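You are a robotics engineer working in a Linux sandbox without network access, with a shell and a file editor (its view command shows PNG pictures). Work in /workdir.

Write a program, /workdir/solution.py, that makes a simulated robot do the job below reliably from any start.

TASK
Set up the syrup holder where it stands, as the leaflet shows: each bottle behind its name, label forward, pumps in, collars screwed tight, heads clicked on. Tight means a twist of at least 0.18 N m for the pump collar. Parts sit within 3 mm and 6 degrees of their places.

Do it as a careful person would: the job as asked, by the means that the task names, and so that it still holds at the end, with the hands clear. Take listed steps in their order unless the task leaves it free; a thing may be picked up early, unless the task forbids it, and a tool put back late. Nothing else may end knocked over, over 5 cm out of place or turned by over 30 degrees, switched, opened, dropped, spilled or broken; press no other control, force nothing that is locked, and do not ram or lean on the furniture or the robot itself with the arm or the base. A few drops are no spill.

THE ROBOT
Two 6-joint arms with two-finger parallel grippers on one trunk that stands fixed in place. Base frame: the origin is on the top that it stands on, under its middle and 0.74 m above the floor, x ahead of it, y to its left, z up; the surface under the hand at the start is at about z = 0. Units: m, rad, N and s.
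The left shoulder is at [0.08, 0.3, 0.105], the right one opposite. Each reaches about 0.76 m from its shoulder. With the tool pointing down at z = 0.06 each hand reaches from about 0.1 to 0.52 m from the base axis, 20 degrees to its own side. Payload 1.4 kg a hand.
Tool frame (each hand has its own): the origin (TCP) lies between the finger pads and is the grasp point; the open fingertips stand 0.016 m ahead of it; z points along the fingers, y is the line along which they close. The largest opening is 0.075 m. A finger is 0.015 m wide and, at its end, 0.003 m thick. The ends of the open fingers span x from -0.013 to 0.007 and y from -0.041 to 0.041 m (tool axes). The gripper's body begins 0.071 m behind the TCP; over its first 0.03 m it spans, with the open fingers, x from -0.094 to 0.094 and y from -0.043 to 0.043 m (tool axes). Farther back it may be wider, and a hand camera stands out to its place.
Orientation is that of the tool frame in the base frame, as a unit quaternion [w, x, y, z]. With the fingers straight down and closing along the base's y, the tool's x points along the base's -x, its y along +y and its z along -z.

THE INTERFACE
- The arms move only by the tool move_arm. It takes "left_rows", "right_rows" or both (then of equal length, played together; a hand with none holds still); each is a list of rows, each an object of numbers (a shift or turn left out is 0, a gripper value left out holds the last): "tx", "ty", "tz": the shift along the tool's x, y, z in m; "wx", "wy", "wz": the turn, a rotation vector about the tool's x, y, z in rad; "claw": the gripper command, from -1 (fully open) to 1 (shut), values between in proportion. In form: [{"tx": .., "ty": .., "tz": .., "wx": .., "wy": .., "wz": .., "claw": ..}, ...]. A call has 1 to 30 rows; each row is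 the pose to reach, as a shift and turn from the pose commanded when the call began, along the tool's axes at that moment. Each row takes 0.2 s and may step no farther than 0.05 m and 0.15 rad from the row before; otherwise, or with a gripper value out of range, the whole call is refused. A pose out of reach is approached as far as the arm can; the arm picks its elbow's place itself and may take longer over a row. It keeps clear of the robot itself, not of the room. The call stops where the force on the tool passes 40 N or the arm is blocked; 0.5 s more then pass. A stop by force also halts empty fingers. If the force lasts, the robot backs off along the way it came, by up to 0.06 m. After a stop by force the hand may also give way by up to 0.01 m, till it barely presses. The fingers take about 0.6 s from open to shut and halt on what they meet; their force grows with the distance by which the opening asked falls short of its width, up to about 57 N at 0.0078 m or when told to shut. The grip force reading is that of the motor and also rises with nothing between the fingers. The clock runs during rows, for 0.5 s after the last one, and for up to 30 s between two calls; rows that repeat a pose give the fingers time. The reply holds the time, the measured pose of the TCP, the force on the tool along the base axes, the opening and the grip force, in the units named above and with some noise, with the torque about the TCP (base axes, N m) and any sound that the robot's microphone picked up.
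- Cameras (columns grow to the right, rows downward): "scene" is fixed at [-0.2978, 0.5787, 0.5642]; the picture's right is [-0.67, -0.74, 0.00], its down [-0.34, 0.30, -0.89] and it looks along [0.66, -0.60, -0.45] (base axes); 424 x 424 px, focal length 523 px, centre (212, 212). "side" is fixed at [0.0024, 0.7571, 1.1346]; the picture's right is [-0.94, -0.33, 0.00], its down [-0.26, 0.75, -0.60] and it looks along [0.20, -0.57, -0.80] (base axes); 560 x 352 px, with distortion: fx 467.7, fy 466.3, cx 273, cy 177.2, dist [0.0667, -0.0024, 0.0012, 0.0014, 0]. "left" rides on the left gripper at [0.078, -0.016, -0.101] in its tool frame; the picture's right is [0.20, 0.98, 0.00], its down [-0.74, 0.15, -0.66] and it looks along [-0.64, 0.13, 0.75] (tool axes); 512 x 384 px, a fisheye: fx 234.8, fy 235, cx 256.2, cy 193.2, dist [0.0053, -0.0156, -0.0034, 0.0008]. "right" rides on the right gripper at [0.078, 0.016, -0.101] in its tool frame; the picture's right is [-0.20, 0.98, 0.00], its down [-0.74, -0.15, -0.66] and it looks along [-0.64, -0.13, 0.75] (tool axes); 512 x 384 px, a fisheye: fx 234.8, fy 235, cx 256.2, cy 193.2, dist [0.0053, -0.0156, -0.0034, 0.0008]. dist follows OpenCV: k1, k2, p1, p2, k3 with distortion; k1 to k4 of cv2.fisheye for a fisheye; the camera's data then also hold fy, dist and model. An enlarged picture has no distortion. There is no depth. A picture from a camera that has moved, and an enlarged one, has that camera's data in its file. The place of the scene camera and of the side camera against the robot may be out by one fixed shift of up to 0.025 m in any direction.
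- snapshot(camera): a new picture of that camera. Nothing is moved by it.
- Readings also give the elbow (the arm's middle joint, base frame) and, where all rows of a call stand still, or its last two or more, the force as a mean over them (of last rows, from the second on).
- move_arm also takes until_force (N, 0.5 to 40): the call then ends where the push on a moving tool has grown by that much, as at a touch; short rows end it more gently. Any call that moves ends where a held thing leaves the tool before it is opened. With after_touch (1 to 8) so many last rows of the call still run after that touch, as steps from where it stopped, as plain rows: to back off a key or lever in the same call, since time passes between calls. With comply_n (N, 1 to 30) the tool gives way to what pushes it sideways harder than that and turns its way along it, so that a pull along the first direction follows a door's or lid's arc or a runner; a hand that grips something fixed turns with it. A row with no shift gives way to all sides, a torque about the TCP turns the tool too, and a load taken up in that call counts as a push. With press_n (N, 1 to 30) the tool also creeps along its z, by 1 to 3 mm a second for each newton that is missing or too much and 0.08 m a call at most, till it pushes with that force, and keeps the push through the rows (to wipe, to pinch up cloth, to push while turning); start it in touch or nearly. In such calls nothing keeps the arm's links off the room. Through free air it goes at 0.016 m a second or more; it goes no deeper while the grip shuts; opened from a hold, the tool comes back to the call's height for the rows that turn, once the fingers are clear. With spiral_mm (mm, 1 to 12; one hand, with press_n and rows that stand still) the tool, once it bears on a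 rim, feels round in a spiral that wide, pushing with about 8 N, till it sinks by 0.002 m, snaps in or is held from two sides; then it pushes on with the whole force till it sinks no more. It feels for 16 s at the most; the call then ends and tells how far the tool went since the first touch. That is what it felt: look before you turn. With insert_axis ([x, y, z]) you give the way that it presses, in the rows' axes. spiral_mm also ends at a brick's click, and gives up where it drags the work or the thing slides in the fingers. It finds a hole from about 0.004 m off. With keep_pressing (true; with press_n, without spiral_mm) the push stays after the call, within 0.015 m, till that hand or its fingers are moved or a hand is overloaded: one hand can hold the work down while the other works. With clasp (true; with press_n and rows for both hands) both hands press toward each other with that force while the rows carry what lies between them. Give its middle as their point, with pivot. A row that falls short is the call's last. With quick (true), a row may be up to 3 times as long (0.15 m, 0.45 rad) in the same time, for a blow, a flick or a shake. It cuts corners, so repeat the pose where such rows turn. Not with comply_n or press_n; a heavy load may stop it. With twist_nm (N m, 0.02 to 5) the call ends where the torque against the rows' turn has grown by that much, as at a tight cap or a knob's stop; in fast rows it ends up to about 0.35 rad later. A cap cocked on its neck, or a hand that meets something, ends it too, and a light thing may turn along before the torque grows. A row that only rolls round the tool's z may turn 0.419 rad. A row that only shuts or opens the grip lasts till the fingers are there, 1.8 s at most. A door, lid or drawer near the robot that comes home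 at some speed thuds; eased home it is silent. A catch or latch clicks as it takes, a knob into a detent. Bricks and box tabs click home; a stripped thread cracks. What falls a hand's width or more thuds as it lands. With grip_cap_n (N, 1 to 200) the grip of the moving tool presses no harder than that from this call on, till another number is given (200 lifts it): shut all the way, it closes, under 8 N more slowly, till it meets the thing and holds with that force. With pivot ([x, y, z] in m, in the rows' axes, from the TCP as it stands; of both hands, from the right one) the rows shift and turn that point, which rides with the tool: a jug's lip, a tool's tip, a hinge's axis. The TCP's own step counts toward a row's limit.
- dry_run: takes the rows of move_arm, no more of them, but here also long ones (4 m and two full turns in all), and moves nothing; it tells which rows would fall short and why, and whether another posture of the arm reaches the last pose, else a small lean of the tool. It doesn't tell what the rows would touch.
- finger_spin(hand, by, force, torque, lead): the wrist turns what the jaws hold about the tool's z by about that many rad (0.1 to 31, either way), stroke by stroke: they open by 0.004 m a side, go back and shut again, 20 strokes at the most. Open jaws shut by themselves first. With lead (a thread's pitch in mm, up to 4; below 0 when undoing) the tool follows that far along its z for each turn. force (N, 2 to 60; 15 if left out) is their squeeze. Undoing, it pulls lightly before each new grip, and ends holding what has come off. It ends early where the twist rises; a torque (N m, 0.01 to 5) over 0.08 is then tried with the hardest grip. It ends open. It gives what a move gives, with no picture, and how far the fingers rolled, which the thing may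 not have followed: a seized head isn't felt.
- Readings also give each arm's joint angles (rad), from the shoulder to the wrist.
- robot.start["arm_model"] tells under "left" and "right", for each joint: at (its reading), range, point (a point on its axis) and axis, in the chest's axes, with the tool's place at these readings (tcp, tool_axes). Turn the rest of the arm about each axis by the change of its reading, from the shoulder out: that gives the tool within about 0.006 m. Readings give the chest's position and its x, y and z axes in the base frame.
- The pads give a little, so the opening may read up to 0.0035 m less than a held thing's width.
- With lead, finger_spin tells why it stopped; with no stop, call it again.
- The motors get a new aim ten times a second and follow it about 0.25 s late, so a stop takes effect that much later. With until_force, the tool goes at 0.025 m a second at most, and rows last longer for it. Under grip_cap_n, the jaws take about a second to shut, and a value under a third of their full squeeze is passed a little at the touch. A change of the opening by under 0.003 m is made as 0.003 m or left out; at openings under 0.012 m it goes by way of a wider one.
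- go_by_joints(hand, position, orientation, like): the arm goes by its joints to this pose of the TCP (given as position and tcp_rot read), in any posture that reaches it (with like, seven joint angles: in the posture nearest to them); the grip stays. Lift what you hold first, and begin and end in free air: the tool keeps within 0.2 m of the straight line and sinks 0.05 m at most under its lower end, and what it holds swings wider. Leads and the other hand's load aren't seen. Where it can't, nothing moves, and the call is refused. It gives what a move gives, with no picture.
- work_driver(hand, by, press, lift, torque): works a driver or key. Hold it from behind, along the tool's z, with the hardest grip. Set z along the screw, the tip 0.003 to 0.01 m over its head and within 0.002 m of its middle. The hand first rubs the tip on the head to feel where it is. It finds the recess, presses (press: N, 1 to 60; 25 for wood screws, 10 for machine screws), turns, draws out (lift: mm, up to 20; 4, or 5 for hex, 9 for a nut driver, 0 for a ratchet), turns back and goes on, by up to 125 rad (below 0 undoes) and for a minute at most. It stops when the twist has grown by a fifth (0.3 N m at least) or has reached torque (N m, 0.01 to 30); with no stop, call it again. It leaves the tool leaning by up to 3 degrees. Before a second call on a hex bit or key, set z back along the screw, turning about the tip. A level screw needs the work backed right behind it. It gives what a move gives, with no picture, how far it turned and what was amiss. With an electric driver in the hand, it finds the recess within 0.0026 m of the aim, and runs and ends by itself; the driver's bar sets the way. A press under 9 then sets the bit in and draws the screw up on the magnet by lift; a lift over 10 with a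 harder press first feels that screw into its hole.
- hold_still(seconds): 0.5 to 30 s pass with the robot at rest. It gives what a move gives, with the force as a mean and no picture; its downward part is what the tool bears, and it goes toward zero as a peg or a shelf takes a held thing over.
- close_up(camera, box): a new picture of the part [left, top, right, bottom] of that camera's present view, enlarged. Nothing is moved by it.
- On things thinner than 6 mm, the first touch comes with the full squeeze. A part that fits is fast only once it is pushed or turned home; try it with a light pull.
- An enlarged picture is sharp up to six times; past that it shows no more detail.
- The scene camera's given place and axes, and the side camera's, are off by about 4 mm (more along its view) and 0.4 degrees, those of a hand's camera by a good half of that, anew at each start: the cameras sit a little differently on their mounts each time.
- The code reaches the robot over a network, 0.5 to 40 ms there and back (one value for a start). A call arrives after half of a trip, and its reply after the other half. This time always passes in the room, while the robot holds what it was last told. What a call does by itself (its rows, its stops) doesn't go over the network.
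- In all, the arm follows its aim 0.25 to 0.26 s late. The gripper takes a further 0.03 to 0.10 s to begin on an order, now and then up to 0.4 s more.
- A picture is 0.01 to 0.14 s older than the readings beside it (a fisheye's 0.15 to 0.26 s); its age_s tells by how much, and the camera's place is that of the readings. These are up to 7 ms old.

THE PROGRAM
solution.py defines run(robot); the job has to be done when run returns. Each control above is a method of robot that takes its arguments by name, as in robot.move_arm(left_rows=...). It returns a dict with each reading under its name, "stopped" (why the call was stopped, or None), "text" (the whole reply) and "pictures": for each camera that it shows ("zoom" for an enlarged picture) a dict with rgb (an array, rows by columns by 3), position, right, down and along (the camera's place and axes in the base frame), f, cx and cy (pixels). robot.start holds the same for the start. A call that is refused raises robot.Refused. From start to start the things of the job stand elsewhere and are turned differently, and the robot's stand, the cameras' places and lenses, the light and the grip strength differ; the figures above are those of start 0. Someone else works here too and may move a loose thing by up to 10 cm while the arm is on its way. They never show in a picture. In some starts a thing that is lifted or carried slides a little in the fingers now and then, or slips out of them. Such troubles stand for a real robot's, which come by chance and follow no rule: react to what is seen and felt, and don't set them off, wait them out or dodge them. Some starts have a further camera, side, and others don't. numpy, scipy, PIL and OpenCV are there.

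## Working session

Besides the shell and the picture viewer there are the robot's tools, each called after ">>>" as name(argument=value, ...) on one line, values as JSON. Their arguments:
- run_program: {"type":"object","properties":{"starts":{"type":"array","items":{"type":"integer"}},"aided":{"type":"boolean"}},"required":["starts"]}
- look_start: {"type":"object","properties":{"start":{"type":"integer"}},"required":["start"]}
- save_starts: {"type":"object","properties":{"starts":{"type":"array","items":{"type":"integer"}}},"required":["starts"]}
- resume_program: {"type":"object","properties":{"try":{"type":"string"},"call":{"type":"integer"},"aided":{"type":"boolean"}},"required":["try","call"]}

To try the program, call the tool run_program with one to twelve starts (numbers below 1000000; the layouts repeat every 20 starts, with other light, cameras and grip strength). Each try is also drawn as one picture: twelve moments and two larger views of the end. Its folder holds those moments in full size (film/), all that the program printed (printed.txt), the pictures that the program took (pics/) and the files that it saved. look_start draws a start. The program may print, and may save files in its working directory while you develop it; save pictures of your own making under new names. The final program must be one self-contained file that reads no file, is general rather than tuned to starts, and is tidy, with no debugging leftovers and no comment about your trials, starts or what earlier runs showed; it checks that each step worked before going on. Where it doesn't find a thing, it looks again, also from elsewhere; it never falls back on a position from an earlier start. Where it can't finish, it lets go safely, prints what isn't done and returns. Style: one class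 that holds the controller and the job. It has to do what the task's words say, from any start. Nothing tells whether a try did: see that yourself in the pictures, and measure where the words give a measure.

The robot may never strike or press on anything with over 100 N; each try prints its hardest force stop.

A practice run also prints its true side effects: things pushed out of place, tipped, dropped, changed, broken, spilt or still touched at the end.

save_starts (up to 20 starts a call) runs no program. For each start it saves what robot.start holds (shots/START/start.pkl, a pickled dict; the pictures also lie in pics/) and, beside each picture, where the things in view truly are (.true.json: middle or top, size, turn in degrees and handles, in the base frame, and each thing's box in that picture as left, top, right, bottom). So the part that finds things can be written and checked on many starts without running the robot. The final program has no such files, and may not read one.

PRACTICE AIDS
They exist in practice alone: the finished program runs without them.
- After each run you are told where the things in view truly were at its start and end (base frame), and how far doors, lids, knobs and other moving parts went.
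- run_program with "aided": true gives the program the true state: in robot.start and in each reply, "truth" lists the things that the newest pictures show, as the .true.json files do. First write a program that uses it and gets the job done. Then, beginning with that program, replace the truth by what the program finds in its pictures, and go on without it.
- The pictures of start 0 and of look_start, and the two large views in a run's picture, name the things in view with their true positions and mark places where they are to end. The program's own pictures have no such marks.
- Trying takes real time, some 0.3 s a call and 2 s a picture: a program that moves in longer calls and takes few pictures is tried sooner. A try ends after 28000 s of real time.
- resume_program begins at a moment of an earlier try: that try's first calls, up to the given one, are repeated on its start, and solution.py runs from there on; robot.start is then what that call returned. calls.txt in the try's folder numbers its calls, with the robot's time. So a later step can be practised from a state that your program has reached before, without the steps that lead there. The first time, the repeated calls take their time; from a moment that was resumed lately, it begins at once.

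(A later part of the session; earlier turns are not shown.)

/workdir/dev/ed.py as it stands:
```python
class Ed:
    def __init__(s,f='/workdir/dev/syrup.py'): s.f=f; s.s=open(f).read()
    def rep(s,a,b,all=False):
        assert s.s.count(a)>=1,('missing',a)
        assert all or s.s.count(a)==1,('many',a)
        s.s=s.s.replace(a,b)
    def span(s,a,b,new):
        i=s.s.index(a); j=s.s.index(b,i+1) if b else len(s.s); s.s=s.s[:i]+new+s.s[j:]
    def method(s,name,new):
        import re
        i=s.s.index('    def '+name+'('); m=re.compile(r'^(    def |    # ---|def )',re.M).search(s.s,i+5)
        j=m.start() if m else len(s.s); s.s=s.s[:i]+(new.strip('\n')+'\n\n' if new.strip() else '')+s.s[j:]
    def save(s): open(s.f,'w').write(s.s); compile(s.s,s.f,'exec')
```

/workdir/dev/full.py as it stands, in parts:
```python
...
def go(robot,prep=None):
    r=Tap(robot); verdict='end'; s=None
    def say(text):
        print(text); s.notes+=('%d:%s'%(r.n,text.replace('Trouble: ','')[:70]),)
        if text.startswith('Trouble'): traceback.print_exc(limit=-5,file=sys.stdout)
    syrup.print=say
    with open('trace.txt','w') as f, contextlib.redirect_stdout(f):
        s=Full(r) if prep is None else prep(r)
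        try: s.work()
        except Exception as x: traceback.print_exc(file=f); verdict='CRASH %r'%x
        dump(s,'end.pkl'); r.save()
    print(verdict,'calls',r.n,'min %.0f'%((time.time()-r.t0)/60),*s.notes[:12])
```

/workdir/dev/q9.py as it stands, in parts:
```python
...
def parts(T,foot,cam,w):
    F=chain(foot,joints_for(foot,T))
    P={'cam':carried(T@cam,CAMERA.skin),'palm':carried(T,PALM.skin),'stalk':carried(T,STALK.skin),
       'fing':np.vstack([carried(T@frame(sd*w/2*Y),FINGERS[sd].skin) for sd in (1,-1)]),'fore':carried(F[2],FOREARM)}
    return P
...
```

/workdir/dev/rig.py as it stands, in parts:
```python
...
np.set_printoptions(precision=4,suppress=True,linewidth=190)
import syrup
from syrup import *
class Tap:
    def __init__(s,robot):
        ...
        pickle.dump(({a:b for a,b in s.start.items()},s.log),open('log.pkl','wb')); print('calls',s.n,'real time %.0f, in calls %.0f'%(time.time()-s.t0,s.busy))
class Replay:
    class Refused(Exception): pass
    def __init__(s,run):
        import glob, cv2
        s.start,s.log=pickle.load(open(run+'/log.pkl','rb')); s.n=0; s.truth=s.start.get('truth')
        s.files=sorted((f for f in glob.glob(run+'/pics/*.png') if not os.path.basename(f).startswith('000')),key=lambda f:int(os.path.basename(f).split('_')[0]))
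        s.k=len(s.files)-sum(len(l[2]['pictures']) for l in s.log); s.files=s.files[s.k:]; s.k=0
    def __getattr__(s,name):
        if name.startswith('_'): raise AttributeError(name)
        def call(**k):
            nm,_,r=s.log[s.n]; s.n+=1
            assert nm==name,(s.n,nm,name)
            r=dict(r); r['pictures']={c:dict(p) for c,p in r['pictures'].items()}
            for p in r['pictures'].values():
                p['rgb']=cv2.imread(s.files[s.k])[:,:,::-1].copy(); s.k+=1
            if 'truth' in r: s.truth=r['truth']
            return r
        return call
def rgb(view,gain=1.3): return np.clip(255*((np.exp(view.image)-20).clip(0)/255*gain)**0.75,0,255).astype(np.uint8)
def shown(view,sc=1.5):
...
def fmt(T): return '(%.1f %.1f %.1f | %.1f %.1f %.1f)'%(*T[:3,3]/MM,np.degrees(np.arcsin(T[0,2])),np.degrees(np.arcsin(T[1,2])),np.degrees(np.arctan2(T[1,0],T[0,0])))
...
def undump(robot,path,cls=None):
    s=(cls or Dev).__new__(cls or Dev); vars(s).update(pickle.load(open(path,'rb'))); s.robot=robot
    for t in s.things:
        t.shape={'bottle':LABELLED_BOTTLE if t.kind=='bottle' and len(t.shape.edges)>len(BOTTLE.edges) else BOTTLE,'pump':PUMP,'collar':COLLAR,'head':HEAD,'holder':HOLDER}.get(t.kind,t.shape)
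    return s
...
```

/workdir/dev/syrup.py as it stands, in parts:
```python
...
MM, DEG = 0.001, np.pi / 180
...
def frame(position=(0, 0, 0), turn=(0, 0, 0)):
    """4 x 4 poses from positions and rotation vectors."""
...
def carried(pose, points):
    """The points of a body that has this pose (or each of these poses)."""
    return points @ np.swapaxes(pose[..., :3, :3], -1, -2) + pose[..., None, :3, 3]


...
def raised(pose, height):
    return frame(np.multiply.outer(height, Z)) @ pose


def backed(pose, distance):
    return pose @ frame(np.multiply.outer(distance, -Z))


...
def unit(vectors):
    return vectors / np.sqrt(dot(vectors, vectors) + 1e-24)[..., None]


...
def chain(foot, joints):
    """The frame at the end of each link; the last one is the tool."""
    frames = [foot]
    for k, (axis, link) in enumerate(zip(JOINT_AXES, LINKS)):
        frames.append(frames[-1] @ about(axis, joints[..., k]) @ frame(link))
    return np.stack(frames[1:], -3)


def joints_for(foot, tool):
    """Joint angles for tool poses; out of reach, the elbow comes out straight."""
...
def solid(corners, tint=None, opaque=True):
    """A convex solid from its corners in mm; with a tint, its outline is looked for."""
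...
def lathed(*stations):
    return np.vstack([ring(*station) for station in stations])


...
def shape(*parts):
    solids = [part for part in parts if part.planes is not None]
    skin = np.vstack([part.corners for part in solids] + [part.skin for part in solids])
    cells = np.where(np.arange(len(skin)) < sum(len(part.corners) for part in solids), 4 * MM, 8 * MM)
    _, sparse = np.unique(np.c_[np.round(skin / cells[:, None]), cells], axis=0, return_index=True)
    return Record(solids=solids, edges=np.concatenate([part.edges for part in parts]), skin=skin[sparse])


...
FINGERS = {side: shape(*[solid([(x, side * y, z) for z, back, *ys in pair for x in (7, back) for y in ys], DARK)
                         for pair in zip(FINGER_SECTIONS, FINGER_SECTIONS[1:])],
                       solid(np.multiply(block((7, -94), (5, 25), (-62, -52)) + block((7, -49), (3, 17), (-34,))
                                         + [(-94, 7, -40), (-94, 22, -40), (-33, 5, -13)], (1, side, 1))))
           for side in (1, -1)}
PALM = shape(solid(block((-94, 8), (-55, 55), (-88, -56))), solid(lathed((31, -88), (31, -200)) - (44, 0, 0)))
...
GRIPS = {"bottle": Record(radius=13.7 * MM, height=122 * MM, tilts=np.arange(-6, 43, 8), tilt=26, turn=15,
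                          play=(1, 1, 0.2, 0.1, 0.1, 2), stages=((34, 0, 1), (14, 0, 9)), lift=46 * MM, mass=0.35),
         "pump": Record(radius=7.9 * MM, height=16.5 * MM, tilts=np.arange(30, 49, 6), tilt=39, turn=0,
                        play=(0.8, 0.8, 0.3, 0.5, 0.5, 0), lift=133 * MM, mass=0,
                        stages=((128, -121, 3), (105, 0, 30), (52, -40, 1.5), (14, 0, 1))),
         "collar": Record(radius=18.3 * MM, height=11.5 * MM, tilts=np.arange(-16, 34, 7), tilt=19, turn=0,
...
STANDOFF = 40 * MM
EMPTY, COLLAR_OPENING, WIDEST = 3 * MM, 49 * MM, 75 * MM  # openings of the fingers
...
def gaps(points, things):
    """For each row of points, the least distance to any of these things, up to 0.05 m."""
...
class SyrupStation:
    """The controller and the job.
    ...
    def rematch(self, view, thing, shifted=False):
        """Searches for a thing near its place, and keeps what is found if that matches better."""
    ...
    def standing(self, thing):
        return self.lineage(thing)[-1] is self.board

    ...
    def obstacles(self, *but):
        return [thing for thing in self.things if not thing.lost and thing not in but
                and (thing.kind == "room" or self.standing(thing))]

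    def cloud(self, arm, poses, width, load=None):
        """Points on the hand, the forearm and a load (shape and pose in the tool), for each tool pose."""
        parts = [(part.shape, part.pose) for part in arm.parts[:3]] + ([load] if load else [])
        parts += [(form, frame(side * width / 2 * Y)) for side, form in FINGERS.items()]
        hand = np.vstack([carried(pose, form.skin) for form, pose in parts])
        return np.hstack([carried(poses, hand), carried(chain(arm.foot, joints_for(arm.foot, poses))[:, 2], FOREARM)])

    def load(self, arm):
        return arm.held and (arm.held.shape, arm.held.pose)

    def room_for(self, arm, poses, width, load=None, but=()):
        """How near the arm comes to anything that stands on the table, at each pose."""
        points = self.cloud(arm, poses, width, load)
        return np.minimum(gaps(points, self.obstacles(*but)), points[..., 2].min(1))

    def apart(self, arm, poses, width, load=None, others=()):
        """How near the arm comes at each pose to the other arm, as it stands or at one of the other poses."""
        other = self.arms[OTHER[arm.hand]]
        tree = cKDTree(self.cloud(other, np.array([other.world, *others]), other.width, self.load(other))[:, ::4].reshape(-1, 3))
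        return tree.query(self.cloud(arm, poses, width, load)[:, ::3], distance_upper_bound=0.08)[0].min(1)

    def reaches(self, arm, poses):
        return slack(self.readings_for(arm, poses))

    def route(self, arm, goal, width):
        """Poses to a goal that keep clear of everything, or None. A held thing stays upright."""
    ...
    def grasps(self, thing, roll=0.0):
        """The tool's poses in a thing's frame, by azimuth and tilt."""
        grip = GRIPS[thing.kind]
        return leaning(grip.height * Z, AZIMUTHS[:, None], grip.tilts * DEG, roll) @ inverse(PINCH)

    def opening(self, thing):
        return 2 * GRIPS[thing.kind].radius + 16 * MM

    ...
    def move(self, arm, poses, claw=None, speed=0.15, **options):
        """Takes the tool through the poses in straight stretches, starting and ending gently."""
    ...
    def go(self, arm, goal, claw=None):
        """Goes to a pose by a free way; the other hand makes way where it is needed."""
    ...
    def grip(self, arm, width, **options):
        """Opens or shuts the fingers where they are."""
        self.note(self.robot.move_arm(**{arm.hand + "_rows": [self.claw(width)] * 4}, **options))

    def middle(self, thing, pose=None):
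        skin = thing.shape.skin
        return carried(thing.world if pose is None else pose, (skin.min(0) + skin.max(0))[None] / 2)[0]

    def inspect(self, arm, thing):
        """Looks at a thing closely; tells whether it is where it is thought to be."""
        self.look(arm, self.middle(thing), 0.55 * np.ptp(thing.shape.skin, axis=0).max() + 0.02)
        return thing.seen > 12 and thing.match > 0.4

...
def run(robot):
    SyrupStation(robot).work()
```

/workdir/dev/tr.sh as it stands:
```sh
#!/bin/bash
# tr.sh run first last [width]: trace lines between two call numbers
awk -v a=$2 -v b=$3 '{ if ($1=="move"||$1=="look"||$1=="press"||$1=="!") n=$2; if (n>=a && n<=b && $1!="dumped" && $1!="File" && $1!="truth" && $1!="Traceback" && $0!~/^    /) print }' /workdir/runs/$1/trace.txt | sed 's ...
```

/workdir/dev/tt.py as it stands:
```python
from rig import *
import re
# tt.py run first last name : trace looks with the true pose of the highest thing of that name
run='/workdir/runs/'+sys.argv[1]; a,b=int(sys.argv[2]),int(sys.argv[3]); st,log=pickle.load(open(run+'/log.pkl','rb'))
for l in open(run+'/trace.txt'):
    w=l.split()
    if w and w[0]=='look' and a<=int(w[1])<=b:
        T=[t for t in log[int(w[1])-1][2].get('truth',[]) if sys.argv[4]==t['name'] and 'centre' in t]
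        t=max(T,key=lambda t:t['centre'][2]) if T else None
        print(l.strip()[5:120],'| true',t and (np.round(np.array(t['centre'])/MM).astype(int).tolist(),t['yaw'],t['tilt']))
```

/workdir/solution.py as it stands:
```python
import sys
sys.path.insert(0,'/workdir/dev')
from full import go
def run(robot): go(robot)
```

```bash
cd /workdir/dev; export OMP_NUM_THREADS=1 OPENBLAS_NUM_THREADS=1; cat > q10.py <<'E'
from rig import *
ev,ok=pickle.load(open('/tmp/meet.pkl','rb'))
ev=[e for e in ev if e[1] in (453,615,404,908)]
def segs(T,foot,cam):
    F=chain(foot,joints_for(foot,T)); t=np.linspace(0,1,25)[:,None]
    S=lambda a,b:a+(b-a)*t
    p=F[:,:3,3]
    return {'up':S(p[0],p[1]),'fore':S(p[1],p[2]),'l4':S(p[2],p[3]),'body':carried(T,S(np.array([-.044,0,-.166]),np.array([-.044,0,-.06]))),'axis':carried(T,S(np.array([0,0,-.1]),np.array([0,0,0.]))),'cam':(T@cam)[None,:3,3]}
def near(rec):
    J,A=rec[2],rec[3]; L,R=[segs(J[h],*A[h][:2]) for h in ('left','right')]
    return {(a,b):np.linalg.norm(L[a][:,None]-R[b][None],axis=2).min()/MM for a in L for b in R}
D=[(np.linalg.norm(r[2]['left'][:3,3]-r[2]['right'][:3,3]),i) for i,r in enumerate(ok)]
N=[near(ok[i]) for d,i in sorted(D)[:4000:2]]
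E=[near(e) for e in ev]
print([e[:2] for e in ev])
for k in N[0]:
    m=np.sort([n[k] for n in N])
    if min(e[k] for e in E)<m[100]: print(k,'ok min',m[[0,5,20]].round(),'events',[round(e[k]) for e in E])
E
python q10.py
```

```text
[('029_start124', 404), ('029_start125', 453), ('029_start125', 908), ('029_start128', 615)]
('up', 'up') ok min [379. 455. 479.] events [515, 570, 380, 572]
('fore', 'up') ok min [212. 330. 342.] events [345, 461, 219, 441]
('fore', 'fore') ok min [193. 212. 231.] events [242, 260, 211, 262]
('fore', 'l4') ok min [173. 190. 208.] events [232, 232, 211, 240]
('fore', 'body') ok min [171. 180. 193.] events [210, 217, 160, 208]
('fore', 'axis') ok min [199. 205. 223.] events [243, 246, 166, 239]
('fore', 'cam') ok min [241. 243. 255.] events [301, 296, 210, 300]
('l4', 'up') ok min [199. 299. 317.] events [326, 432, 202, 423]
('l4', 'fore') ok min [212. 223. 237.] events [242, 258, 211, 262]
('l4', 'l4') ok min [184. 187. 224.] events [225, 217, 211, 230]
('l4', 'body') ok min [161. 163. 167.] events [177, 175, 159, 172]
('l4', 'axis') ok min [161. 174. 181.] events [199, 197, 142, 187]
('l4', 'cam') ok min [195. 206. 255.] events [262, 249, 194, 257]
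('body', 'up') ok min [199. 288. 297.] events [326, 432, 202, 423]
('body', 'axis') ok min [136. 140. 147.] events [153, 155, 130, 150]
('body', 'cam') ok min [147. 160. 170.] events [246, 241, 194, 249]
('axis', 'up') ok min [211. 271. 274.] events [315, 406, 209, 405]
('cam', 'up') ok min [163. 263. 264.] events [276, 357, 160, 351]
('cam', 'fore') ok min [252. 271. 287.] events [281, 302, 347, 311]
('cam', 'l4') ok min [191. 202. 227.] events [302, 256, 348, 275]
('cam', 'cam') ok min [148. 152. 193.] events [276, 209, 251, 228]
```

```bash
cd /workdir/dev; cat mp.py; echo ------; cat mp2.py; ls /workdir/runs/028_start105; ./tr.sh 029_start129 500 700 | grep -v "look\|move\|off" | head -40; grep "####" /workdir/runs/029_start129/trace.txt
```

```text
from rig import *
import re,collections
foot,out=pickle.load(open('/workdir/runs/028_start105/map.pkl','rb'))
st=pickle.load(open('/workdir/shots/5/start.pkl','rb')); s=SyrupStation(Record(start=st,n=0)); arm=s.arms['right']
print(collections.Counter(re.sub(r'[\d.,]+','',t)[:90] for P,t in out).most_common(6))
room=[t for t in s.things if t.kind=='room']
R=[]
for P,t in out:
    m=re.search(r"row (\d+): the arm would meet the robot's body",t)
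    k=int(m[1])-1 if m else len(P)-1
    if not m and 'short' in t: continue
    p=P[k]; c=s.cloud(arm,p[None],.075)[0]; j=joints_for(foot,p); cam=(p@arm.camera.pose)[:3,3]
    g=gaps(c[None],room)[0]
    R.append((bool(m),k,p,j,cam,g,c))
for b,k,p,j,cam,g,c in sorted([r for r in R if r[0]],key=lambda r:-r[5])[:47]:
    print(k,(p[:3,3]/MM).round(),'az %d tilt %d'%(np.degrees(np.arctan2(p[1,2],p[0,2])),np.degrees(np.arccos(-p[2,2]))),j.round(2),'cam',(cam/MM).round(),'g %.0f'%(g/MM),'axis %.0f'%(np.hypot(*c[:,:2].T).min()/MM))
pickle.dump(R,open('/tmp/R.pkl','wb'))
------
from rig import *
R=pickle.load(open('/tmp/R.pkl','rb'))
for rad,h,dx in ((75,150,0),(85,170,0),(90,175,0),(85,180,-8),(85,185,-15)):
    th=[Record(world=np.eye(4),shape=shape(solid(lathed((rad,0),(rad,h))+(80+dx,-300,0)),solid(lathed((70,0),(70,700)))))]
    g=np.array([gaps(r[6][None],th)[0] for r in R])/MM; b=np.array([r[0] for r in R])
    print(rad,h,dx,'bad',np.sort(g[b])[::-1][:6].round(),'ok poses rejected',(g[~b]<2).mean().round(2))
calls.txt
film
film.png
map.pkl
pics
printed.txt
solution.py
Trouble: no collar can be taken to its place.
RuntimeError: no collar can be taken to its place
 RECOVER call 519
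Trouble: no collar can be taken to its place.
RuntimeError: no collar can be taken to its place
 RECOVER call 559
Trouble: no collar can be taken to its place.
RuntimeError: no collar can be taken to its place
 err boa(0 -1 0°) pum(1 -1) pum(2 1) pum(1 0) van(0 -1 -0°) car(1 1 4°) min(1 0 0°) col(2 1) col(1 -0) col(0 -0) hea(0 -2 0°) hea(1 0 0°) he
#### put_head y=0 call 599 t=961
 RECOVER call 599
 take head (303.9 -138.4 9.4 | -0.5 1.3 -92.1) right 5/15 51/15 to (296.6 -143.5 8.1 | 0.0 -0.0 -51.2)
 take head (221.5 -122.9 9.6 | -0.2 -1.5 90.8) right 90/27 8/26 to (230.4 -143.6 8.2 | 0.0 -0.0 8.9)
 take head (232.2 -140.9 8.9 | -0.9 -0.2 8.9) left -20/34 -31/33 to (205.0 46.7 187.5 | 0.0 0.0 -1.6)
#### begin y=0 call 0 t=0
#### put_bottle y=-75 call 42 t=73
#### put_bottle y=0 call 122 t=200
#### put_bottle y=75 call 159 t=241
#### put_pump y=75 call 190 t=274
#### put_pump y=0 call 225 t=320
#### put_pump y=-75 call 257 t=359
#### put_collar y=-75 call 300 t=404
#### tighten y=-75 call 332 t=456
#### put_collar y=0 call 390 t=572
#### tighten y=0 call 422 t=620
#### put_collar y=75 call 479 t=731
#### put_head y=0 call 599 t=961
#### put_head y=-75 call 725 t=1281
#### finish y=0 call 759 t=1336
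```

```bash
cd /workdir/dev; export OMP_NUM_THREADS=1 OPENBLAS_NUM_THREADS=1; python mp.py | head -50; cat > q11.py <<'E'
from rig import *
s=undump(Record(n=0),'/workdir/runs/029_start129/s479.pkl')
print('board',fmt(s.board.world),'holder',fmt(s.holder.world))
for t in s.collars+s.heads: print(t.name,fmt(t.world),t.parent.kind)
c=[c for c in s.collars if c.parent is s.board][0]
for arm in s.arms.values():
  for roll in (0,-15*DEG,15*DEG):
    tools=c.world@s.grasps(c,roll)
    stages=np.array([tools,backed(tools,STANDOFF/2),backed(tools,STANDOFF),raised(tools,GRIPS['collar'].lift)])
    R=s.reaches(arm,stages)
    for i,j in zip(*np.nonzero(R.min(0)>0.0)):
        P=stages[:,i,j]; pts=s.cloud(arm,P,s.opening(c))
        g={t.name+str(k):gaps(pts,[t]).min() for k,t in enumerate(s.obstacles(c,s.board))}
        w=sorted(g,key=g.get)[:2]
        if g[w[0]]>-8*MM: print(arm.hand,round(roll/DEG),'az',round(np.degrees(np.arctan2(P[0,1,2],P[0,0,2]))),'tilt',GRIPS['collar'].tilts[j],'reach',R[:,i,j].round(2),[(k,round(g[k]/MM)) for k in w],'z',round(pts[...,2].min()/MM))
E
python q11.py | head -60
```

```text
[('every row is in reach', 212), ("right hand would fall short: row  (row : the arm would meet the robot's body; short by  m ", 13), ("right hand would fall short: row    (row : the arm would meet the robot's body; short by  ", 10), ("right hand would fall short: row      (row : the arm would meet the robot's body; short by", 4), ("right hand would fall short: row         (row : the arm would meet the robot's body; short", 4), ("right hand would fall short: row       (row : the arm would meet the robot's body; short b", 3)]
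15 [ 182. -181.   28.] az 7 tilt 37 [ 1.1  -0.71  2.48  0.96  0.52  0.85] cam [  58. -181.   60.] g -9 axis 169
18 [ 136. -178.   77.] az 75 tilt 5 [ 1.06 -0.43  2.1   1.37 -0.03 -0.25] cam [  98. -260.  169.] g -10 axis 125
11 [ 192. -330.   82.] az -14 tilt 9 [-0.22 -0.53  2.13  1.38  0.01  0.03] cam [ 105. -290.  168.] g -12 axis 240
9 [ 209. -134.   48.] az 41 tilt 42 [ 0.9  -0.71  2.48  0.64  0.11  0.12] cam [ 105. -206.   69.] g -17 axis 178
13 [ 210. -238.  110.] az 41 tilt 27 [ 0.3  -0.71  2.12  1.3  -0.19 -0.39] cam [ 113. -303.  164.] g -19 axis 255
8 [ 218. -288.   97.] az 27 tilt 21 [ 0.02 -0.64  2.13  1.31 -0.17 -0.43] cam [ 113. -325.  161.] g -21 axis 261
8 [ 218. -344.  109.] az 2 tilt 27 [-0.37 -0.72  2.13  1.28 -0.19 -0.37] cam [ 101. -334.  161.] g -22 axis 219
22 [ 138. -186.   97.] az 84 tilt 22 [ 0.88 -0.72  2.16  1.38 -0.21 -0.55] cam [ 111. -294.  160.] g -22 axis 138
21 [ 120. -170.   59.] az -44 tilt 11 [ 1.08 -0.49  2.19  1.5   0.2   1.86] cam [ 62. -90. 141.] g -26 axis 81
7 [ 226. -257.   90.] az 29 tilt 21 [ 0.22 -0.58  2.14  1.23 -0.1  -0.27] cam [ 123. -297.  155.] g -27 axis 266
17 [ 154. -394.   46.] az 23 tilt 13 [-0.76 -0.57  2.28  1.33 -0.22 -1.16] cam [  56. -419.  125.] g -31 axis 169
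8 [ 229. -160.   37.] az 41 tilt 40 [ 0.68 -0.7   2.51  0.62 -0.03 -0.04] cam [ 124. -231.   62.] g -33 axis 210
15 [ 168. -213.   38.] az -22 tilt 41 [ 1.27 -0.53  2.37  1.39  0.72  1.71] cam [  58. -149.   61.] g -33 axis 130
18 [ 183. -350.   46.] az 61 tilt 18 [-0.47 -0.55  2.27  1.41 -0.32 -1.55] cam [ 118. -436.  116.] g -33 axis 205
19 [ 149. -107.   76.] az 82 tilt 38 [ 1.   -0.69  2.32  0.88 -0.27 -0.35] cam [ 116. -228.  105.] g -33 axis 110
15 [ 161. -220.   25.] az -54 tilt 11 [ 0.6  -0.54  2.36  1.32  0.21  1.54] cam [ 118. -132.  107.] g -35 axis 145
20 [ 151. -133.   91.] az 67 tilt 28 [ 1.04 -0.64  2.19  1.1  -0.07 -0.12] cam [  92. -235.  141.] g -37 axis 128
17 [ 192. -271.   59.] az 86 tilt 23 [ 0.03 -0.58  2.24  1.44 -0.4  -1.47] cam [ 168. -382.  120.] g -37 axis 240
12 [ 187. -262.   42.] az -56 tilt 34 [ 0.75 -0.51  2.32  1.45  0.6   1.76] cam [ 132. -152.   80.] g -37 axis 170
15 [ 174. -310.   49.] az -62 tilt 2 [-0.32 -0.53  2.27  1.37  0.03  0.78] cam [ 150. -229.  146.] g -40 axis 227
15 [ 168. -293.  112.] az -64 tilt 7 [-0.1  -0.64  2.05  1.66  0.11  1.01] cam [ 143. -204.  201.] g -41 axis 218
24 [ 142. -233.  105.] az -30 tilt 9 [ 0.55 -0.66  2.09  1.64  0.15  1.08] cam [  70. -171.  191.] g -41 axis 154
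14 [ 174. -246.   46.] az -32 tilt 15 [ 0.46 -0.63  2.31  1.32  0.23  1.01] cam [  97. -177.  122.] g -42 axis 170
15 [ 161. -367.   74.] az 43 tilt 7 [-0.41 -0.59  2.19  1.5  -0.12 -1.16] cam [  84. -417.  163.] g -43 axis 212
17 [ 180. -324.   81.] az 63 tilt 19 [-0.31 -0.64  2.17  1.56 -0.34 -1.41] cam [ 118. -413.  150.] g -43 axis 228
12 [ 187. -296.   53.] az 105 tilt 0 [ 0.38 -0.59  2.28  1.45 -0.   -1.47] cam [ 193. -377.  153.] g -43 axis 245
2 [ 264. -280.   53.] az 4 tilt 28 [ 0.11 -0.55  2.3   0.9   0.02  0.03] cam [ 147. -272.  104.] g -44 axis 265
13 [ 176. -151.   22.] az 75 tilt 19 [ 0.88 -0.41  2.31  0.92 -0.14 -0.41] cam [ 133. -251.   91.] g -44 axis 150
17 [ 162. -238.   83.] az 102 tilt 21 [ 0.38 -0.66  2.17  1.57 -0.37 -1.41] cam [ 171. -349.  148.] g -44 axis 201
22 [ 104. -111.   25.] az 99 tilt 34 [ 1.18 -0.65  2.48  0.78 -0.31 -0.48] cam [ 109. -234.   62.] g -44 axis 77
22 [150.  35.  59.] az 35 tilt 50 [ 1.54 -0.05  2.08  0.48  0.67  0.7 ] cam [ 36. -26.  61.] g -44 axis 26
14 [ 170. -327.   96.] az 46 tilt 18 [-0.32 -0.71  2.14  1.57 -0.28 -1.1 ] cam [  85. -392.  167.] g -44 axis 227
9 [ 216. -168.   79.] az 46 tilt 30 [ 0.67 -0.61  2.23  0.99 -0.08 -0.13] cam [ 123. -244.  126.] g -45 axis 210
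16 [ 167. -248.   90.] az -40 tilt 27 [ 0.79 -0.67  2.16  1.61  0.49  1.49] cam [  89. -159.  142.] g -45 axis 152
15 [164. -71.  78.] az -16 tilt 52 [1.56 0.09 1.81 1.57 0.86 2.  ] cam [ 46. -20.  78.] g -46 axis 23
23 [119. 132.  94.] az 62 tilt 50 [1.53 0.11 1.79 0.4  0.33 0.29] cam [46. 26. 98.] g -46 axis 23
13 [ 177. -267.   71.] az 96 tilt 33 [-0.18 -0.52  2.2   1.66 -0.56 -1.93] cam [ 175. -390.  111.] g -47 axis 245
7 [ 243. -211.   42.] az 43 tilt 33 [ 0.35 -0.62  2.4   0.82 -0.22 -0.35] cam [ 144. -282.   82.] g -50 axis 257
10 [ 212. -284.   23.] az 36 tilt 11 [ 0.14 -0.44  2.31  1.09 -0.09 -0.5 ] cam [ 124. -329.  107.] g -52 axis 266
16 [ 186. -274.   26.] az -38 tilt 40 [ 0.83 -0.71  2.48  1.31  0.71  1.48] cam [  99. -183.   51.] g -53 axis 178
18 [ 150. -387.   34.] az -63 tilt 5 [-0.83 -0.48  2.3   1.22  0.03  0.28] cam [ 125. -301.  125.] g -54 axis 180
19 [134. -66.  66.] az -6 tilt 31 [ 1.47 -0.08  1.91  1.33  0.55  1.59] cam [ 17. -35. 111.] g -54 axis 15
22 [145.  83.  85.] az 42 tilt 43 [1.5  0.09 1.77 0.68 0.49 0.6 ] cam [ 41.  10. 103.] g -57 axis 13
22 [143. -74. 116.] az -16 tilt 46 [1.58 0.01 1.7  1.73 0.76 1.99] cam [ 25. -23. 129.] g -64 axis 6
17 [152.  41.  99.] az 23 tilt 42 [1.51 0.05 1.72 0.97 0.65 0.96] cam [ 30.   4. 119.] g -65 axis 5
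22 [110.  46. 184.] az 37 tilt 54 [ 1.7  -0.12  1.64  1.02  0.78  0.8 ] cam [ -2. -18. 179.] g -68 axis 2
24 [ 99.  54. 232.] az 29 tilt 40 [1.65 0.15 1.05 1.6  0.62 1.02] cam [-18.   6. 259.] g -68 axis 1
board (274.3 46.7 8.3 | 0.0 -0.0 0.1) holder (203.9 46.3 8.4 | -0.1 0.2 -0.1)
collar (205.0 46.0 134.5 | 2.2 -0.5 -1.7) bottle
collar (204.2 -28.7 135.6 | 1.7 0.4 -3.4) bottle
collar (161.5 230.3 9.3 | 0.5 -0.0 9.5) board
head (303.4 -137.0 9.0 | -0.1 0.7 -91.4) board
head (221.1 -123.1 9.1 | -0.0 -0.8 89.4) board
head (150.7 -127.9 9.3 | 0.0 0.6 -95.1) board
left 15 az 148 tilt -16 reach [0.39 0.3  0.22 0.14] [('room0', -5), ('vanilla7', 7)] z 8
left 15 az 132 tilt -9 reach [0.42 0.34 0.26 0.17] [('room0', -5), ('vanilla7', 5)] z 8
left 15 az 109 tilt -2 reach [0.44 0.37 0.28 0.2 ] [('room0', -7), ('vanilla7', 6)] z 8
left 15 az 158 tilt -16 reach [0.39 0.3  0.22 0.14] [('room0', -7), ('vanilla7', 15)] z 8
left 15 az 142 tilt -9 reach [0.42 0.33 0.25 0.16] [('room0', -7), ('vanilla7', 10)] z 8
left 15 az 168 tilt -16 reach [0.39 0.3  0.22 0.14] [('room0', -8), ('holder1', 22)] z 8
left 15 az 138 tilt -16 reach [0.39 0.31 0.23 0.15] [('room0', -2), ('vanilla7', 2)] z 8
left 15 az 122 tilt -9 reach [0.43 0.35 0.27 0.18] [('room0', -2), ('vanilla7', 2)] z 8
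left 15 az 99 tilt -2 reach [0.44 0.38 0.3  0.22] [('room0', -4), ('vanilla7', 3)] z 8
```

```bash
ls /workdir/shots/9/pics/
```

```text
000_left.json
000_left.png
000_left.true.json
000_right.json
000_right.png
000_right.true.json
000_scene.json
000_scene.png
000_scene.true.json
000_side.json
000_side.png
000_side.true.json
```

View /workdir/shots/9/pics/000_side.png

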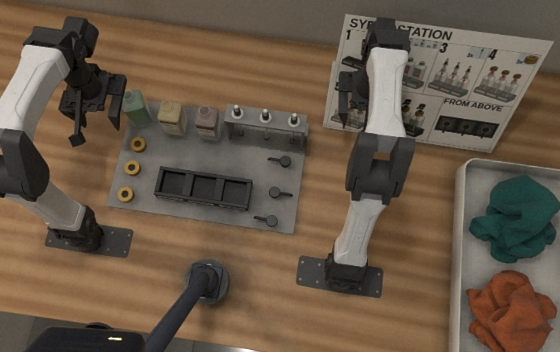

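```bash
cd /workdir/dev; export OMP_NUM_THREADS=1 OPENBLAS_NUM_THREADS=1; cat > mp3.py <<'E'
from rig import *
import re
foot,out=pickle.load(open('/workdir/runs/028_start105/map.pkl','rb'))
st=pickle.load(open('/workdir/shots/5/start.pkl','rb')); s=SyrupStation(Record(start=st,n=0)); arm=s.arms['right']
cyl=[Record(world=np.eye(4),shape=shape(solid(lathed((85,0),(85,170))+(80,-300,0))))]
def G(P):
    cam=np.hstack([carried(P@p.pose,p.shape.skin) for p in (arm.parts[0],arm.parts[2])])
    palm=np.hstack([carried(P,PALM.skin)]+[carried(P@frame(sd*.0375*Y),FINGERS[sd].skin) for sd in (1,-1)])
    return np.c_[gaps(cam,cyl),gaps(palm,cyl)]/MM
OK=[];BAD=[]
for P,t in out:
    m=re.search(r"row (\d+): the arm would meet the robot's body",t)
    if not m and 'short' in t: continue
    k=int(m[1])-1 if m else len(P)
    g=G(P); OK+=list(g[:k])
    if m and np.hypot(*s.cloud(arm,P[k][None],.075)[0][:,:2].T).min()>0.08: BAD.append((g[k],g[k-1],P[k]))
OK=np.array(OK)
for g,g0,p in sorted(BAD,key=lambda b:-b[0][0]): print(g.round(),'prev',g0.round(),(p[:3,3]/MM).round(),'az %d tilt %d'%(np.degrees(np.arctan2(p[1,2],p[0,2])),np.degrees(np.arccos(-p[2,2]))))
print('ok palm',np.sort(OK[:,1])[:40:3].round(),'ok cam',np.sort(OK[:,0])[:40:3].round())
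E
python mp3.py; grep -v "^import\|^from" /workdir/runs/028_start105/solution.py | head -40
```

```text
[ 48. -26.] prev [ 50. -19.] [ 120. -170.   59.] az -44 tilt 11
[ 26. -41.] prev [ 26. -38.] [ 142. -233.  105.] az -30 tilt 9
[ 26. -41.] prev [ 32. -34.] [ 168. -293.  112.] az -64 tilt 7
[ 24. -33.] prev [ 22. -32.] [ 168. -213.   38.] az -22 tilt 41
[ 23. -35.] prev [ 30. -27.] [ 161. -220.   25.] az -54 tilt 11
[ 23. -33.] prev [ 23. -31.] [ 183. -350.   46.] az 61 tilt 18
[ 21. -37.] prev [ 25. -32.] [ 187. -262.   42.] az -56 tilt 34
[ 20. -31.] prev [ 18. -29.] [ 154. -394.   46.] az 23 tilt 13
[ 16. -37.] prev [ 19. -32.] [ 192. -271.   59.] az 86 tilt 23
[ 12. -43.] prev [ 20. -36.] [ 187. -296.   53.] az 105 tilt 0
[ 12. -47.] prev [ 19. -39.] [ 177. -267.   71.] az 96 tilt 33
[ 12. -43.] prev [ 12. -42.] [ 180. -324.   81.] az 63 tilt 19
[ 11. -45.] prev [ 13. -39.] [ 167. -248.   90.] az -40 tilt 27
[ 11. -43.] prev [ 14. -38.] [ 161. -367.   74.] az 43 tilt 7
[  3. -44.] prev [  7. -41.] [ 162. -238.   83.] az 102 tilt 21
[ 1. -9.] prev [ 4. -1.] [ 182. -181.   28.] az 7 tilt 37
[ -1. -42.] prev [  4. -34.] [ 174. -246.   46.] az -32 tilt 15
[ -2. -44.] prev [ -1. -39.] [ 170. -327.   96.] az 46 tilt 18
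[ -7. -53.] prev [  0. -46.] [ 186. -274.   26.] az -38 tilt 40
[-10.  30.] prev [-10.  32.] [ 136. -178.   77.] az 75 tilt 5
[-12.   9.] prev [-12.  17.] [ 192. -330.   82.] az -14 tilt 9
[-17. -40.] prev [-14. -36.] [ 174. -310.   49.] az -62 tilt 2
[-17.  21.] prev [-15.  24.] [ 209. -134.   48.] az 41 tilt 42
[-19.  10.] prev [-19.  15.] [ 210. -238.  110.] az 41 tilt 27
[-21.   6.] prev [-21.  11.] [ 218. -288.   97.] az 27 tilt 21
[-22.   8.] prev [-22.  13.] [ 218. -344.  109.] az 2 tilt 27
[-22.  -1.] prev [-22.   3.] [ 138. -186.   97.] az 84 tilt 22
[-27.  24.] prev [-27.  30.] [ 226. -257.   90.] az 29 tilt 21
[-33.  16.] prev [-25.  16.] [ 229. -160.   37.] az 41 tilt 40
[-33.  38.] prev [-27.  40.] [ 149. -107.   76.] az 82 tilt 38
[-37.  45.] prev [-35.  50.] [ 151. -133.   91.] az 67 tilt 28
[-44.  37.] prev [-36.  41.] [ 264. -280.   53.] az 4 tilt 28
[-44.  43.] prev [-38.  46.] [ 176. -151.   22.] az 75 tilt 19
[-45.  43.] prev [-42.  45.] [ 216. -168.   79.] az 46 tilt 30
[-50.  23.] prev [-42.  26.] [ 243. -211.   42.] az 43 tilt 33
[-52.   6.] prev [-45.  10.] [ 212. -284.   23.] az 36 tilt 11
[-54.   7.] prev [-47.   8.] [ 150. -387.   34.] az -63 tilt 5
ok palm [-46. -41. -39. -39. -38. -35. -34. -34. -34. -32. -32. -32. -31. -31.] ok cam [-50. -45. -43. -40. -39. -38. -38. -35. -35. -32. -31. -30. -30. -30.]
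sys.path.insert(0,'/workdir/dev')
def run(robot):
    s=SyrupStation(robot); arm=s.arms['right']; rng=np.random.default_rng(1); out=[]
    while len(out)<260:
        y,z,az,tilt=rng.uniform((-.36,.02,-1.2,0),(.05,.26,1.9,.95))
        way=rng.uniform(-.9,.9)
        P=np.array([leaning((.28-d*np.cos(way),y+d*np.sin(way),z),az,tilt) for d in np.arange(0,.2,.008)])
        ok=slack(joints_for(arm.foot,P))>.03
        n=np.argmin([*ok,False])
        if n<6: continue
        P=P[:n]; local=inverse(arm.read)@P
        rows=[dict(zip(("tx","ty","tz","wx","wy","wz"),map(float,r))) for r in np.hstack([local[:,:3,3],rotvec(local)])]
        try: t=robot.dry_run(right_rows=rows)['text']
        except robot.Refused as x: t='REF %s'%x
        out.append((P,t))
    pickle.dump((arm.foot,out),open('map.pkl','wb'))
    print([t[:300] for P,t in out if 'body' in t][:2], sum('body' in t for P,t in out))
```

```bash
cd /workdir/dev; export OMP_NUM_THREADS=1 OPENBLAS_NUM_THREADS=1; python tt.py 029_start133 132 165 "syrup pump" | cut -c1-170; echo; grep -h "held" /workdir/runs/029*/trace.txt | grep " Z " | grep -o "pum [0-9]*:[0-9.]*" | awk -F'[ :]' '{b=int($2/15); c[b]++; if ($3<0.65) l[b]++; if ($3<0.4) v[b]++} END {for (b=0;b<10;b++) print b*15, c[b], l[b], v[b]}'
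```

```text
132 r Z ok pum 131:0.75 | true ([425, -62, 94], -90.0, 0)
135 r Z ok pum 117:0.85 held(426.0 -133.1 267.0 | -0.1 0.6 -0.6) | true ([424, -129, 226], -90.0, 1)
137 r W ok pum 137:0.84 held(268.3 74.0 276.5 | 0.3 0.5 38.5) | true ([265, 75, 235], -51.0, 1)
138 r Z ok pum 119:0.83 held(268.2 74.6 276.1 | 0.3 0.7 38.5) | true ([265, 75, 235], -51.0, 1)
140 r Z ok pum 119:0.84 held(267.6 73.4 274.8 | -0.1 0.2 39.2) | true ([264, 74, 235], -50.0, 0)
141 l Z ok pum 54:0.63 hea 23:0.13 held(266.6 76.6 272.6 | 1.6 -6.5 39.4) | true ([264, 74, 235], -50.0, 0)
143 r Z ok pum 125:0.70 held(274.5 74.5 274.9 | 4.9 10.4 32.4) | true ([268, 66, 237], -51.0, 6)
144 l Z ok pum 52:0.52 held(274.6 75.2 274.6 | 5.2 10.6 31.5) | true ([268, 66, 237], -51.0, 6)
146 r Z ok pum 123:0.69 held(268.6 73.5 271.3 | 0.6 0.0 38.8) | true ([264, 71, 232], -45.0, 8)
147 l Z ok pum 55:0.53 held(266.8 72.9 271.5 | 0.3 -0.1 38.6) | true ([264, 71, 232], -45.0, 8)
149 r Z ok pum 124:0.65 van 31:0.23 held(268.2 76.6 264.9 | -1.0 -2.6 38.7) | true ([266, 76, 226], -45.0, 10)
150 l Z ok pum 56:0.48 van 79:0.29 held(267.7 76.5 265.4 | -1.4 -2.8 38.0) | true ([266, 76, 226], -45.0, 10)
154 r W ok pum 141:0.70 held(268.4 74.4 278.8 | -0.0 -0.1 37.7) | true ([266, 73, 239], -45.0, 8)
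155 r Z ok pum 123:0.66 held(269.5 73.9 279.0 | 0.5 0.1 37.8) | true ([266, 73, 239], -45.0, 8)
157 r Z ok pum 123:0.67 held(268.9 75.1 271.8 | 0.8 0.7 38.3) | true ([266, 73, 233], -44.0, 8)
158 l Z ok pum 55:0.55 held(268.4 75.3 271.6 | 0.7 0.7 37.9) | true ([266, 73, 233], -44.0, 8)
160 r Z ok pum 123:0.72 van 24:0.12 held(267.0 74.8 264.5 | -0.2 -1.2 38.5) | true ([266, 75, 226], -43.0, 11)
161 l Z ok pum 57:0.58 held(267.9 76.3 265.4 | 1.0 -1.5 39.6) | true ([266, 75, 226], -43.0, 11)
165 r W ok pum 134:0.66 held(271.1 73.8 278.1 | 0.1 1.4 38.8) | true ([269, 72, 238], -43.0, 10)

0   
15 27 27 19
30 29 24 20
45 24 10 1
60 62 7 1
75 70 6 1
90 115 4 3
105 82 2 1
120 132 5 1
135 3 1 
```

```bash
cd /workdir/dev; cat > e1.py <<'E'
from ed import Ed
e=Ed()
e.rep('''ROOM = shape(*[solid(lathed((85, 0), (85, 170)) + (80, side * 300, 0), opaque=False) for side in (1, -1)],''',
'''SHOULDERS = shape(*[solid(lathed((104, 0), (104, 186)) + (80, side * 300, 0)) for side in (1, -1)])  # for the cameras
ROOM = shape(*[solid(lathed((64, 0), (64, 160)) + (80, side * 300, 0), opaque=False) for side in (1, -1)],''')
e.rep('''        points = self.cloud(arm, poses, width, load)
        return np.minimum(gaps(points, self.obstacles(*but)), points[..., 2].min(1))''',
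'''        points, eyes = self.cloud(arm, poses, width, load), carried(poses, arm.camera.pose[None, :3, 3])
        return np.min([gaps(points, self.obstacles(*but)), points[..., 2].min(1),
                       gaps(eyes, [Record(shape=SHOULDERS, world=np.eye(4))])], axis=0)''')
e.rep('''self.apart(arm, poses, width, load) - 0.02)''','''self.apart(arm, poses, width, load) - 0.04)''')
e.rep('''distance_upper_bound=0.08)''','''distance_upper_bound=0.15)''')
e.span('''        for few in np.array_split(poses[np.argsort(cost)], 70):''','''        raise RuntimeError(f"there is no room''',
'''        distance = 0.068 + 0.01 * self.troubles
        for few in np.array_split(poses[np.argsort(cost)], 70):
            few = few[self.apart(arm, few, WIDEST, others=busy) > distance]
            for pose in few[self.room_for(arm, few, WIDEST) > 0.025] if len(few) else []:
                if np.array_equal(pose, arm.world) and arm.width > WIDEST - 5 * MM:
                    return
                path = self.route(arm, pose, WIDEST)
                if path is not None:
                    if self.travel(arm, path, WIDEST):
                        return
                    distance += 0.01
                    break
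''')
e.method('travel','''
    def travel(self, arm, poses, claw=None):
        """A move that is to meet nothing; tells whether the robot let the hand get to its end."""
        if not self.move(arm, poses, claw):
            raise RuntimeError(f"the {arm.hand} hand was stopped: {self.reply['stopped']}")
        return np.linalg.norm((arm.world - poses[-1])[:3, 3]) < 0.02

    def back_off(self, arm):
        """Takes the open fingers away from a thing: back along them or, where that is out of reach, more upward."""
        poses = frame(STANDOFF * unit(np.outer((0, 0.5, 2, 20), Z) - arm.world[:3, 2])) @ arm.world
        reach = np.minimum(self.reaches(arm, poses), 0.01)
        if reach.max() > -0.05:
            self.move(arm, [poses[np.argmax(reach)]], speed=0.06)
''')
e.rep('''self.load(arm))[0] < 0.045''','''self.load(arm))[0] < 0.058''')
e.rep('''        if path is None:
            raise RuntimeError(f"the {arm.hand} hand found no free way")
        self.travel(arm, path, claw)''','''        if path is None or not self.travel(arm, path, claw):
            raise RuntimeError(f"the {arm.hand} hand found no free way")''')
e.rep('''        self.move(arm, [backed(arm.world, STANDOFF)], speed=0.06)
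        return thing''','''        self.back_off(arm)
        return thing''')
e.rep('''            elif target is not None and thing.kind in GRIPS and thing.match < 0.65:
                if thing.seen > (40 if self.standing(thing) else 15):
                    self.rematch(view, thing, shifted=True)
''','''            elif target is not None and thing.kind in GRIPS:
                points, match = (15, 0.75) if thing is arm.held else (25, 0.45) if thing is other.held else (40, 0.65)
                if thing.seen > points and thing.match < match:
                    self.rematch(view, thing, shifted=True)
''')
e.rep('''least=max(thing.match + 0.08, 0.45)''','''least=max(thing.match + 0.1, 0.45)''')
e.rep('''                if thing and not any(self.inspect(arm, thing) for arm in self.arms.values()):
''','''                if thing and all(not self.inspect(arm, thing) and thing.seen > 25 for arm in self.arms.values()):
''')
e.rep('''        spots = plan.goal[:3, 3] - 8 * MM * Z, self.middle(thing, plan.goal) + grip.lift / 2 * Z
''','''        spots = [plan.goal[:3, 3] + height * Z for height in (-8 * MM, grip.lift / 2 + 5 * MM)]
''')
e.save()
E
python e1.py; grep -n "spots" syrup.py | sed -n 1,30p
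```

```text
714:        spots = np.array([[(-36.4 * MM, y + u, z) for u in np.linspace(-0.026, 0.026, 40) for z in (0.019, 0.022)]
716:        at = pixels(view, carried(inverse(view.pose) @ self.holder.world, spots))
717:        if framed(view, at).all() and unit(eye - spots[1, 0])[0] < -0.15 and self.holder.match > 0.6:
724:        spots = MM * np.array([[(-26.4, y, z) for y in range(-16, 17, 2)] for z in (78, 44, 84, 38)])
728:                blue = colours(view, pixels(view, carried(inverse(view.pose) @ ghost.world, spots)))[..., 2]
741:        spots = np.stack(np.meshgrid(np.linspace(-0.14, 0.14, 15), np.linspace(-0.22, 0.22, 21), 0), -1).reshape(-1, 3)
742:        at = pixels(view, carried(inverse(view.pose) @ self.board.world, spots))
751:        spots = np.stack(np.meshgrid(np.arange(-0.24, 0.24, 0.008), np.arange(-0.34, 0.34, 0.008), 0), -1).reshape(-1, 3)
754:            poses, turns, coarse = self.holder.world @ frame(spots[::3] / 1.5), np.arange(-20, 21, 4), edges
756:            spots[:, 2] = -BOARD_TOP * (abs(spots[:, :2]) > (0.145, 0.23)).any(1)
757:            poses, turns = self.board.world @ frame(spots), np.arange(0, 360, 10)
921:        spots = [thing.pose[:3, 3] * (1, 1, 0)] + [(x, y, 0) for x in np.arange(-0.11, 0.12, 0.022)
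923:        poses = (self.board.world @ frame(spots) @ level)[:, None] @ about(Z, AZIMUTHS)
956:    def watch(self, arm, spots, busy):
957:        """Takes the idle hand to where it sees some spots past its fingertips, clear of the other hand's poses."""
961:        lines, other_eye = spots[0] - eyes, (busy[-1] @ self.arms[OTHER[arm.hand]].camera.pose)[:3, 3]
962:        cost = (np.linalg.norm(lines, axis=1) + 0.15 * (unit(lines) @ unit(spots[0] - other_eye)) ** 2
967:        cost += sum(0.2 * self.screened(arm, poses, spot, busy[-1]) for spot in spots)
1104:        spots = [plan.goal[:3, 3] + height * Z for height in (-8 * MM, grip.lift / 2 + 5 * MM)]
1105:        self.watch(self.arms[OTHER[arm.hand]], spots, [*raised(ends, grip.lift), *ends])
```

```bash
cd /workdir/dev; export OMP_NUM_THREADS=1 OPENBLAS_NUM_THREADS=1; cat > e1.py <<'E'
from ed import Ed
e=Ed()
e.rep('''        spots = [plan.goal[:3, 3] + height * Z for height in (-8 * MM, grip.lift / 2 + 5 * MM)]
''','''        spots = plan.goal[:3, 3] - 8 * MM * Z, *self.middle(thing, plan.goal) + np.outer((0.5, 1.1), grip.lift * Z)
''')
e.rep('distance_upper_bound=0.15','distance_upper_bound=0.1')
e.rep('cost += sum(0.2 * self.screened','cost += sum(0.15 * self.screened')
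e.save()
E
python e1.py; (python dry.py "[9,2,4]" > /tmp/d1.txt 2>&1 &); python dry.py "[0,5,14]"; sleep 20; cat /tmp/d1.txt; awk 'length>120 {print NR": "length}' syrup.py
```

```text
0  217s min:l-30/26 car:l9/42 van:l-70/34 van:l-50/26 pum:l0/48 pum:l-70/48 pum:r40/42 col:l-49/26 Tl120 col:l-40/26 Tl120 col:l-60/33 Tl120 hea:l-10/40 hea:r29/40 hea:r-1/36
5  173s min:l-50/26 car:l-40/26 van:l0/42 pum:r49/42 pum:r40/42 pum:r40/42 col:l-40/33 Tr130 col:l-59/26 Tl120 col:l-50/26 Tl130 hea:r20/40 hea:r-7/42 hea:r-17/42 hea:r0/47 SLACK0.01
Still running in the background as job /tmp/bash_jobs.1000/371a83dd6d5e (pid 7039).
```

```bash
sleep 120; cat /tmp/bash_jobs.1000/371a83dd6d5e/stdout; cat /tmp/d1.txt; top -bn1 | head -12
```

```text
0  217s min:l-30/26 car:l9/42 van:l-70/34 van:l-50/26 pum:l0/48 pum:l-70/48 pum:r40/42 col:l-49/26 Tl120 col:l-40/26 Tl120 col:l-60/33 Tl120 hea:l-10/40 hea:r29/40 hea:r-1/36
5  173s min:l-50/26 car:l-40/26 van:l0/42 pum:r49/42 pum:r40/42 pum:r40/42 col:l-40/33 Tr130 col:l-59/26 Tl120 col:l-50/26 Tl130 hea:r20/40 hea:r-7/42 hea:r-17/42 hea:r0/47 SLACK0.01
14  212s min:l-50/26 car:l9/42 van:l-40/26 pum:r49/42 pum:r40/42 pum:r40/42 col:l-39/33 Tr130 col:l-59/26 Tl120 col:l-50/26 Tl130 hea:r20/40 hea:r-1/36 hea:r119/19 hea:r20/33 SLACK0.01
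9  474s min:l-60/34 min:l-90/26 car:l-40/26 van:l-30/26 pum:r70/42 pum:l-40/42 pum:r40/42 col:l-60/26 Tr110 col:l-60/26 Tl120 col:l-86/24 Tl110 hea:r-20/19 hea:l-30/33 hea:r29/26 hea:l-30/40 hea:l50/19 hea:r29/33
304: 123
368: 126
751: 121
815: 129
870: 126
886: 127
958: 123
1223: 121
1331: 121
9  474s min:l-60/34 min:l-90/26 car:l-40/26 van:l-30/26 pum:r70/42 pum:l-40/42 pum:r40/42 col:l-60/26 Tr110 col:l-60/26 Tl120 col:l-86/24 Tl110 hea:r-20/19 hea:l-30/33 hea:r29/26 hea:l-30/40 hea:l50/19 hea:r29/33
2  196s min:l-50/26 car:l-40/26 van:l-40/26 pum:r49/42 pum:r40/42 pum:r40/42 col:l-40/33 Tr130 col:l-59/26 Tl120 col:l-50/26 Tl130 hea:r20/40 hea:r-1/36 hea:r-29/9 hea:l-30/40
top - 22:21:54 up  7:12,  0 users,  load average: 1.19, 1.59, 1.36
Tasks: 83 total, 2 running, 80 sleep, 0 d-sleep, 0 stopped, 1 zombie
%Cpu(s): 32.7 us,  2.0 sy,  0.0 ni, 36.7 id,  0.0 wa,  0.0 hi,  0.0 si, 28.6 st 
MiB Mem :   3984.7 total,   3425.0 free,    448.7 used,    356.7 buff/cache     
MiB Swap:      0.0 total,      0.0 free,      0.0 used.   3536.1 avail Mem 

  PID USER      PR  NI    VIRT    RES    SHR S  %CPU  %MEM     TIME+ COMMAND
 7044 agent     20   0  460480 157140  47428 R  61.3   3.9   9:34.69 python3.13
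  436 root      20   0   47864  31608   5376 S   4.4   0.8   3:31.31 python3.13
    1 root      10 -10   63060  11904   9156 S   0.0   0.3   1:56.58 process_a+
    2 root      20   0       0      0      0 S   0.0   0.0   0:00.02 kthreadd
    3 root      20   0       0      0      0 S   0.0   0.0   0:00.00 pool_work+
```

```bash
cd /workdir/dev; cat > mk.py <<'E'
"""solution.py = syrup.py + tracing harness, in one file"""
import re,sys
src=open('/workdir/dev/syrup.py').read()
rig=open('/workdir/dev/rig.py').read().replace("sys.path.insert(0,'/workdir/dev')\n",'').replace('import syrup\nfrom syrup import *\n','')
rig=rig[:rig.index('class Replay')]+'class Replay: pass\n'+rig[rig.index('def rgb('):]
full=open('/workdir/dev/full.py').read().replace('from rig import *\n','').replace('syrup.print=say',"globals()['print']=say").replace("print(text); s.notes","builtins.print(text); s.notes")
full=full.replace("globals()['print']=say","HOOK.append(say)")
src=re.sub(r'\bprint\(','HOOK[0](',src)
extra=open(sys.argv[1]).read() if len(sys.argv)>1 else 'def run(robot): go(robot)\n'
open('/workdir/solution.py','w').write(src+'\nimport builtins\nHOOK=[]\n'+rig+full+extra)
E
python mk.py; cd /workdir; python -c "import solution; print('ok')"; cp dev/syrup.py dev/vers/syrup_030.py 2>/dev/null || cp dev/syrup.py vers/syrup_030.py; cat /tmp/d1.txt | tail -1
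```

```text
ok
2  196s min:l-50/26 car:l-40/26 van:l-40/26 pum:r49/42 pum:r40/42 pum:r40/42 col:l-40/33 Tr130 col:l-59/26 Tl120 col:l-50/26 Tl130 hea:r20/40 hea:r-1/36 hea:r-29/9 hea:l-30/40
```

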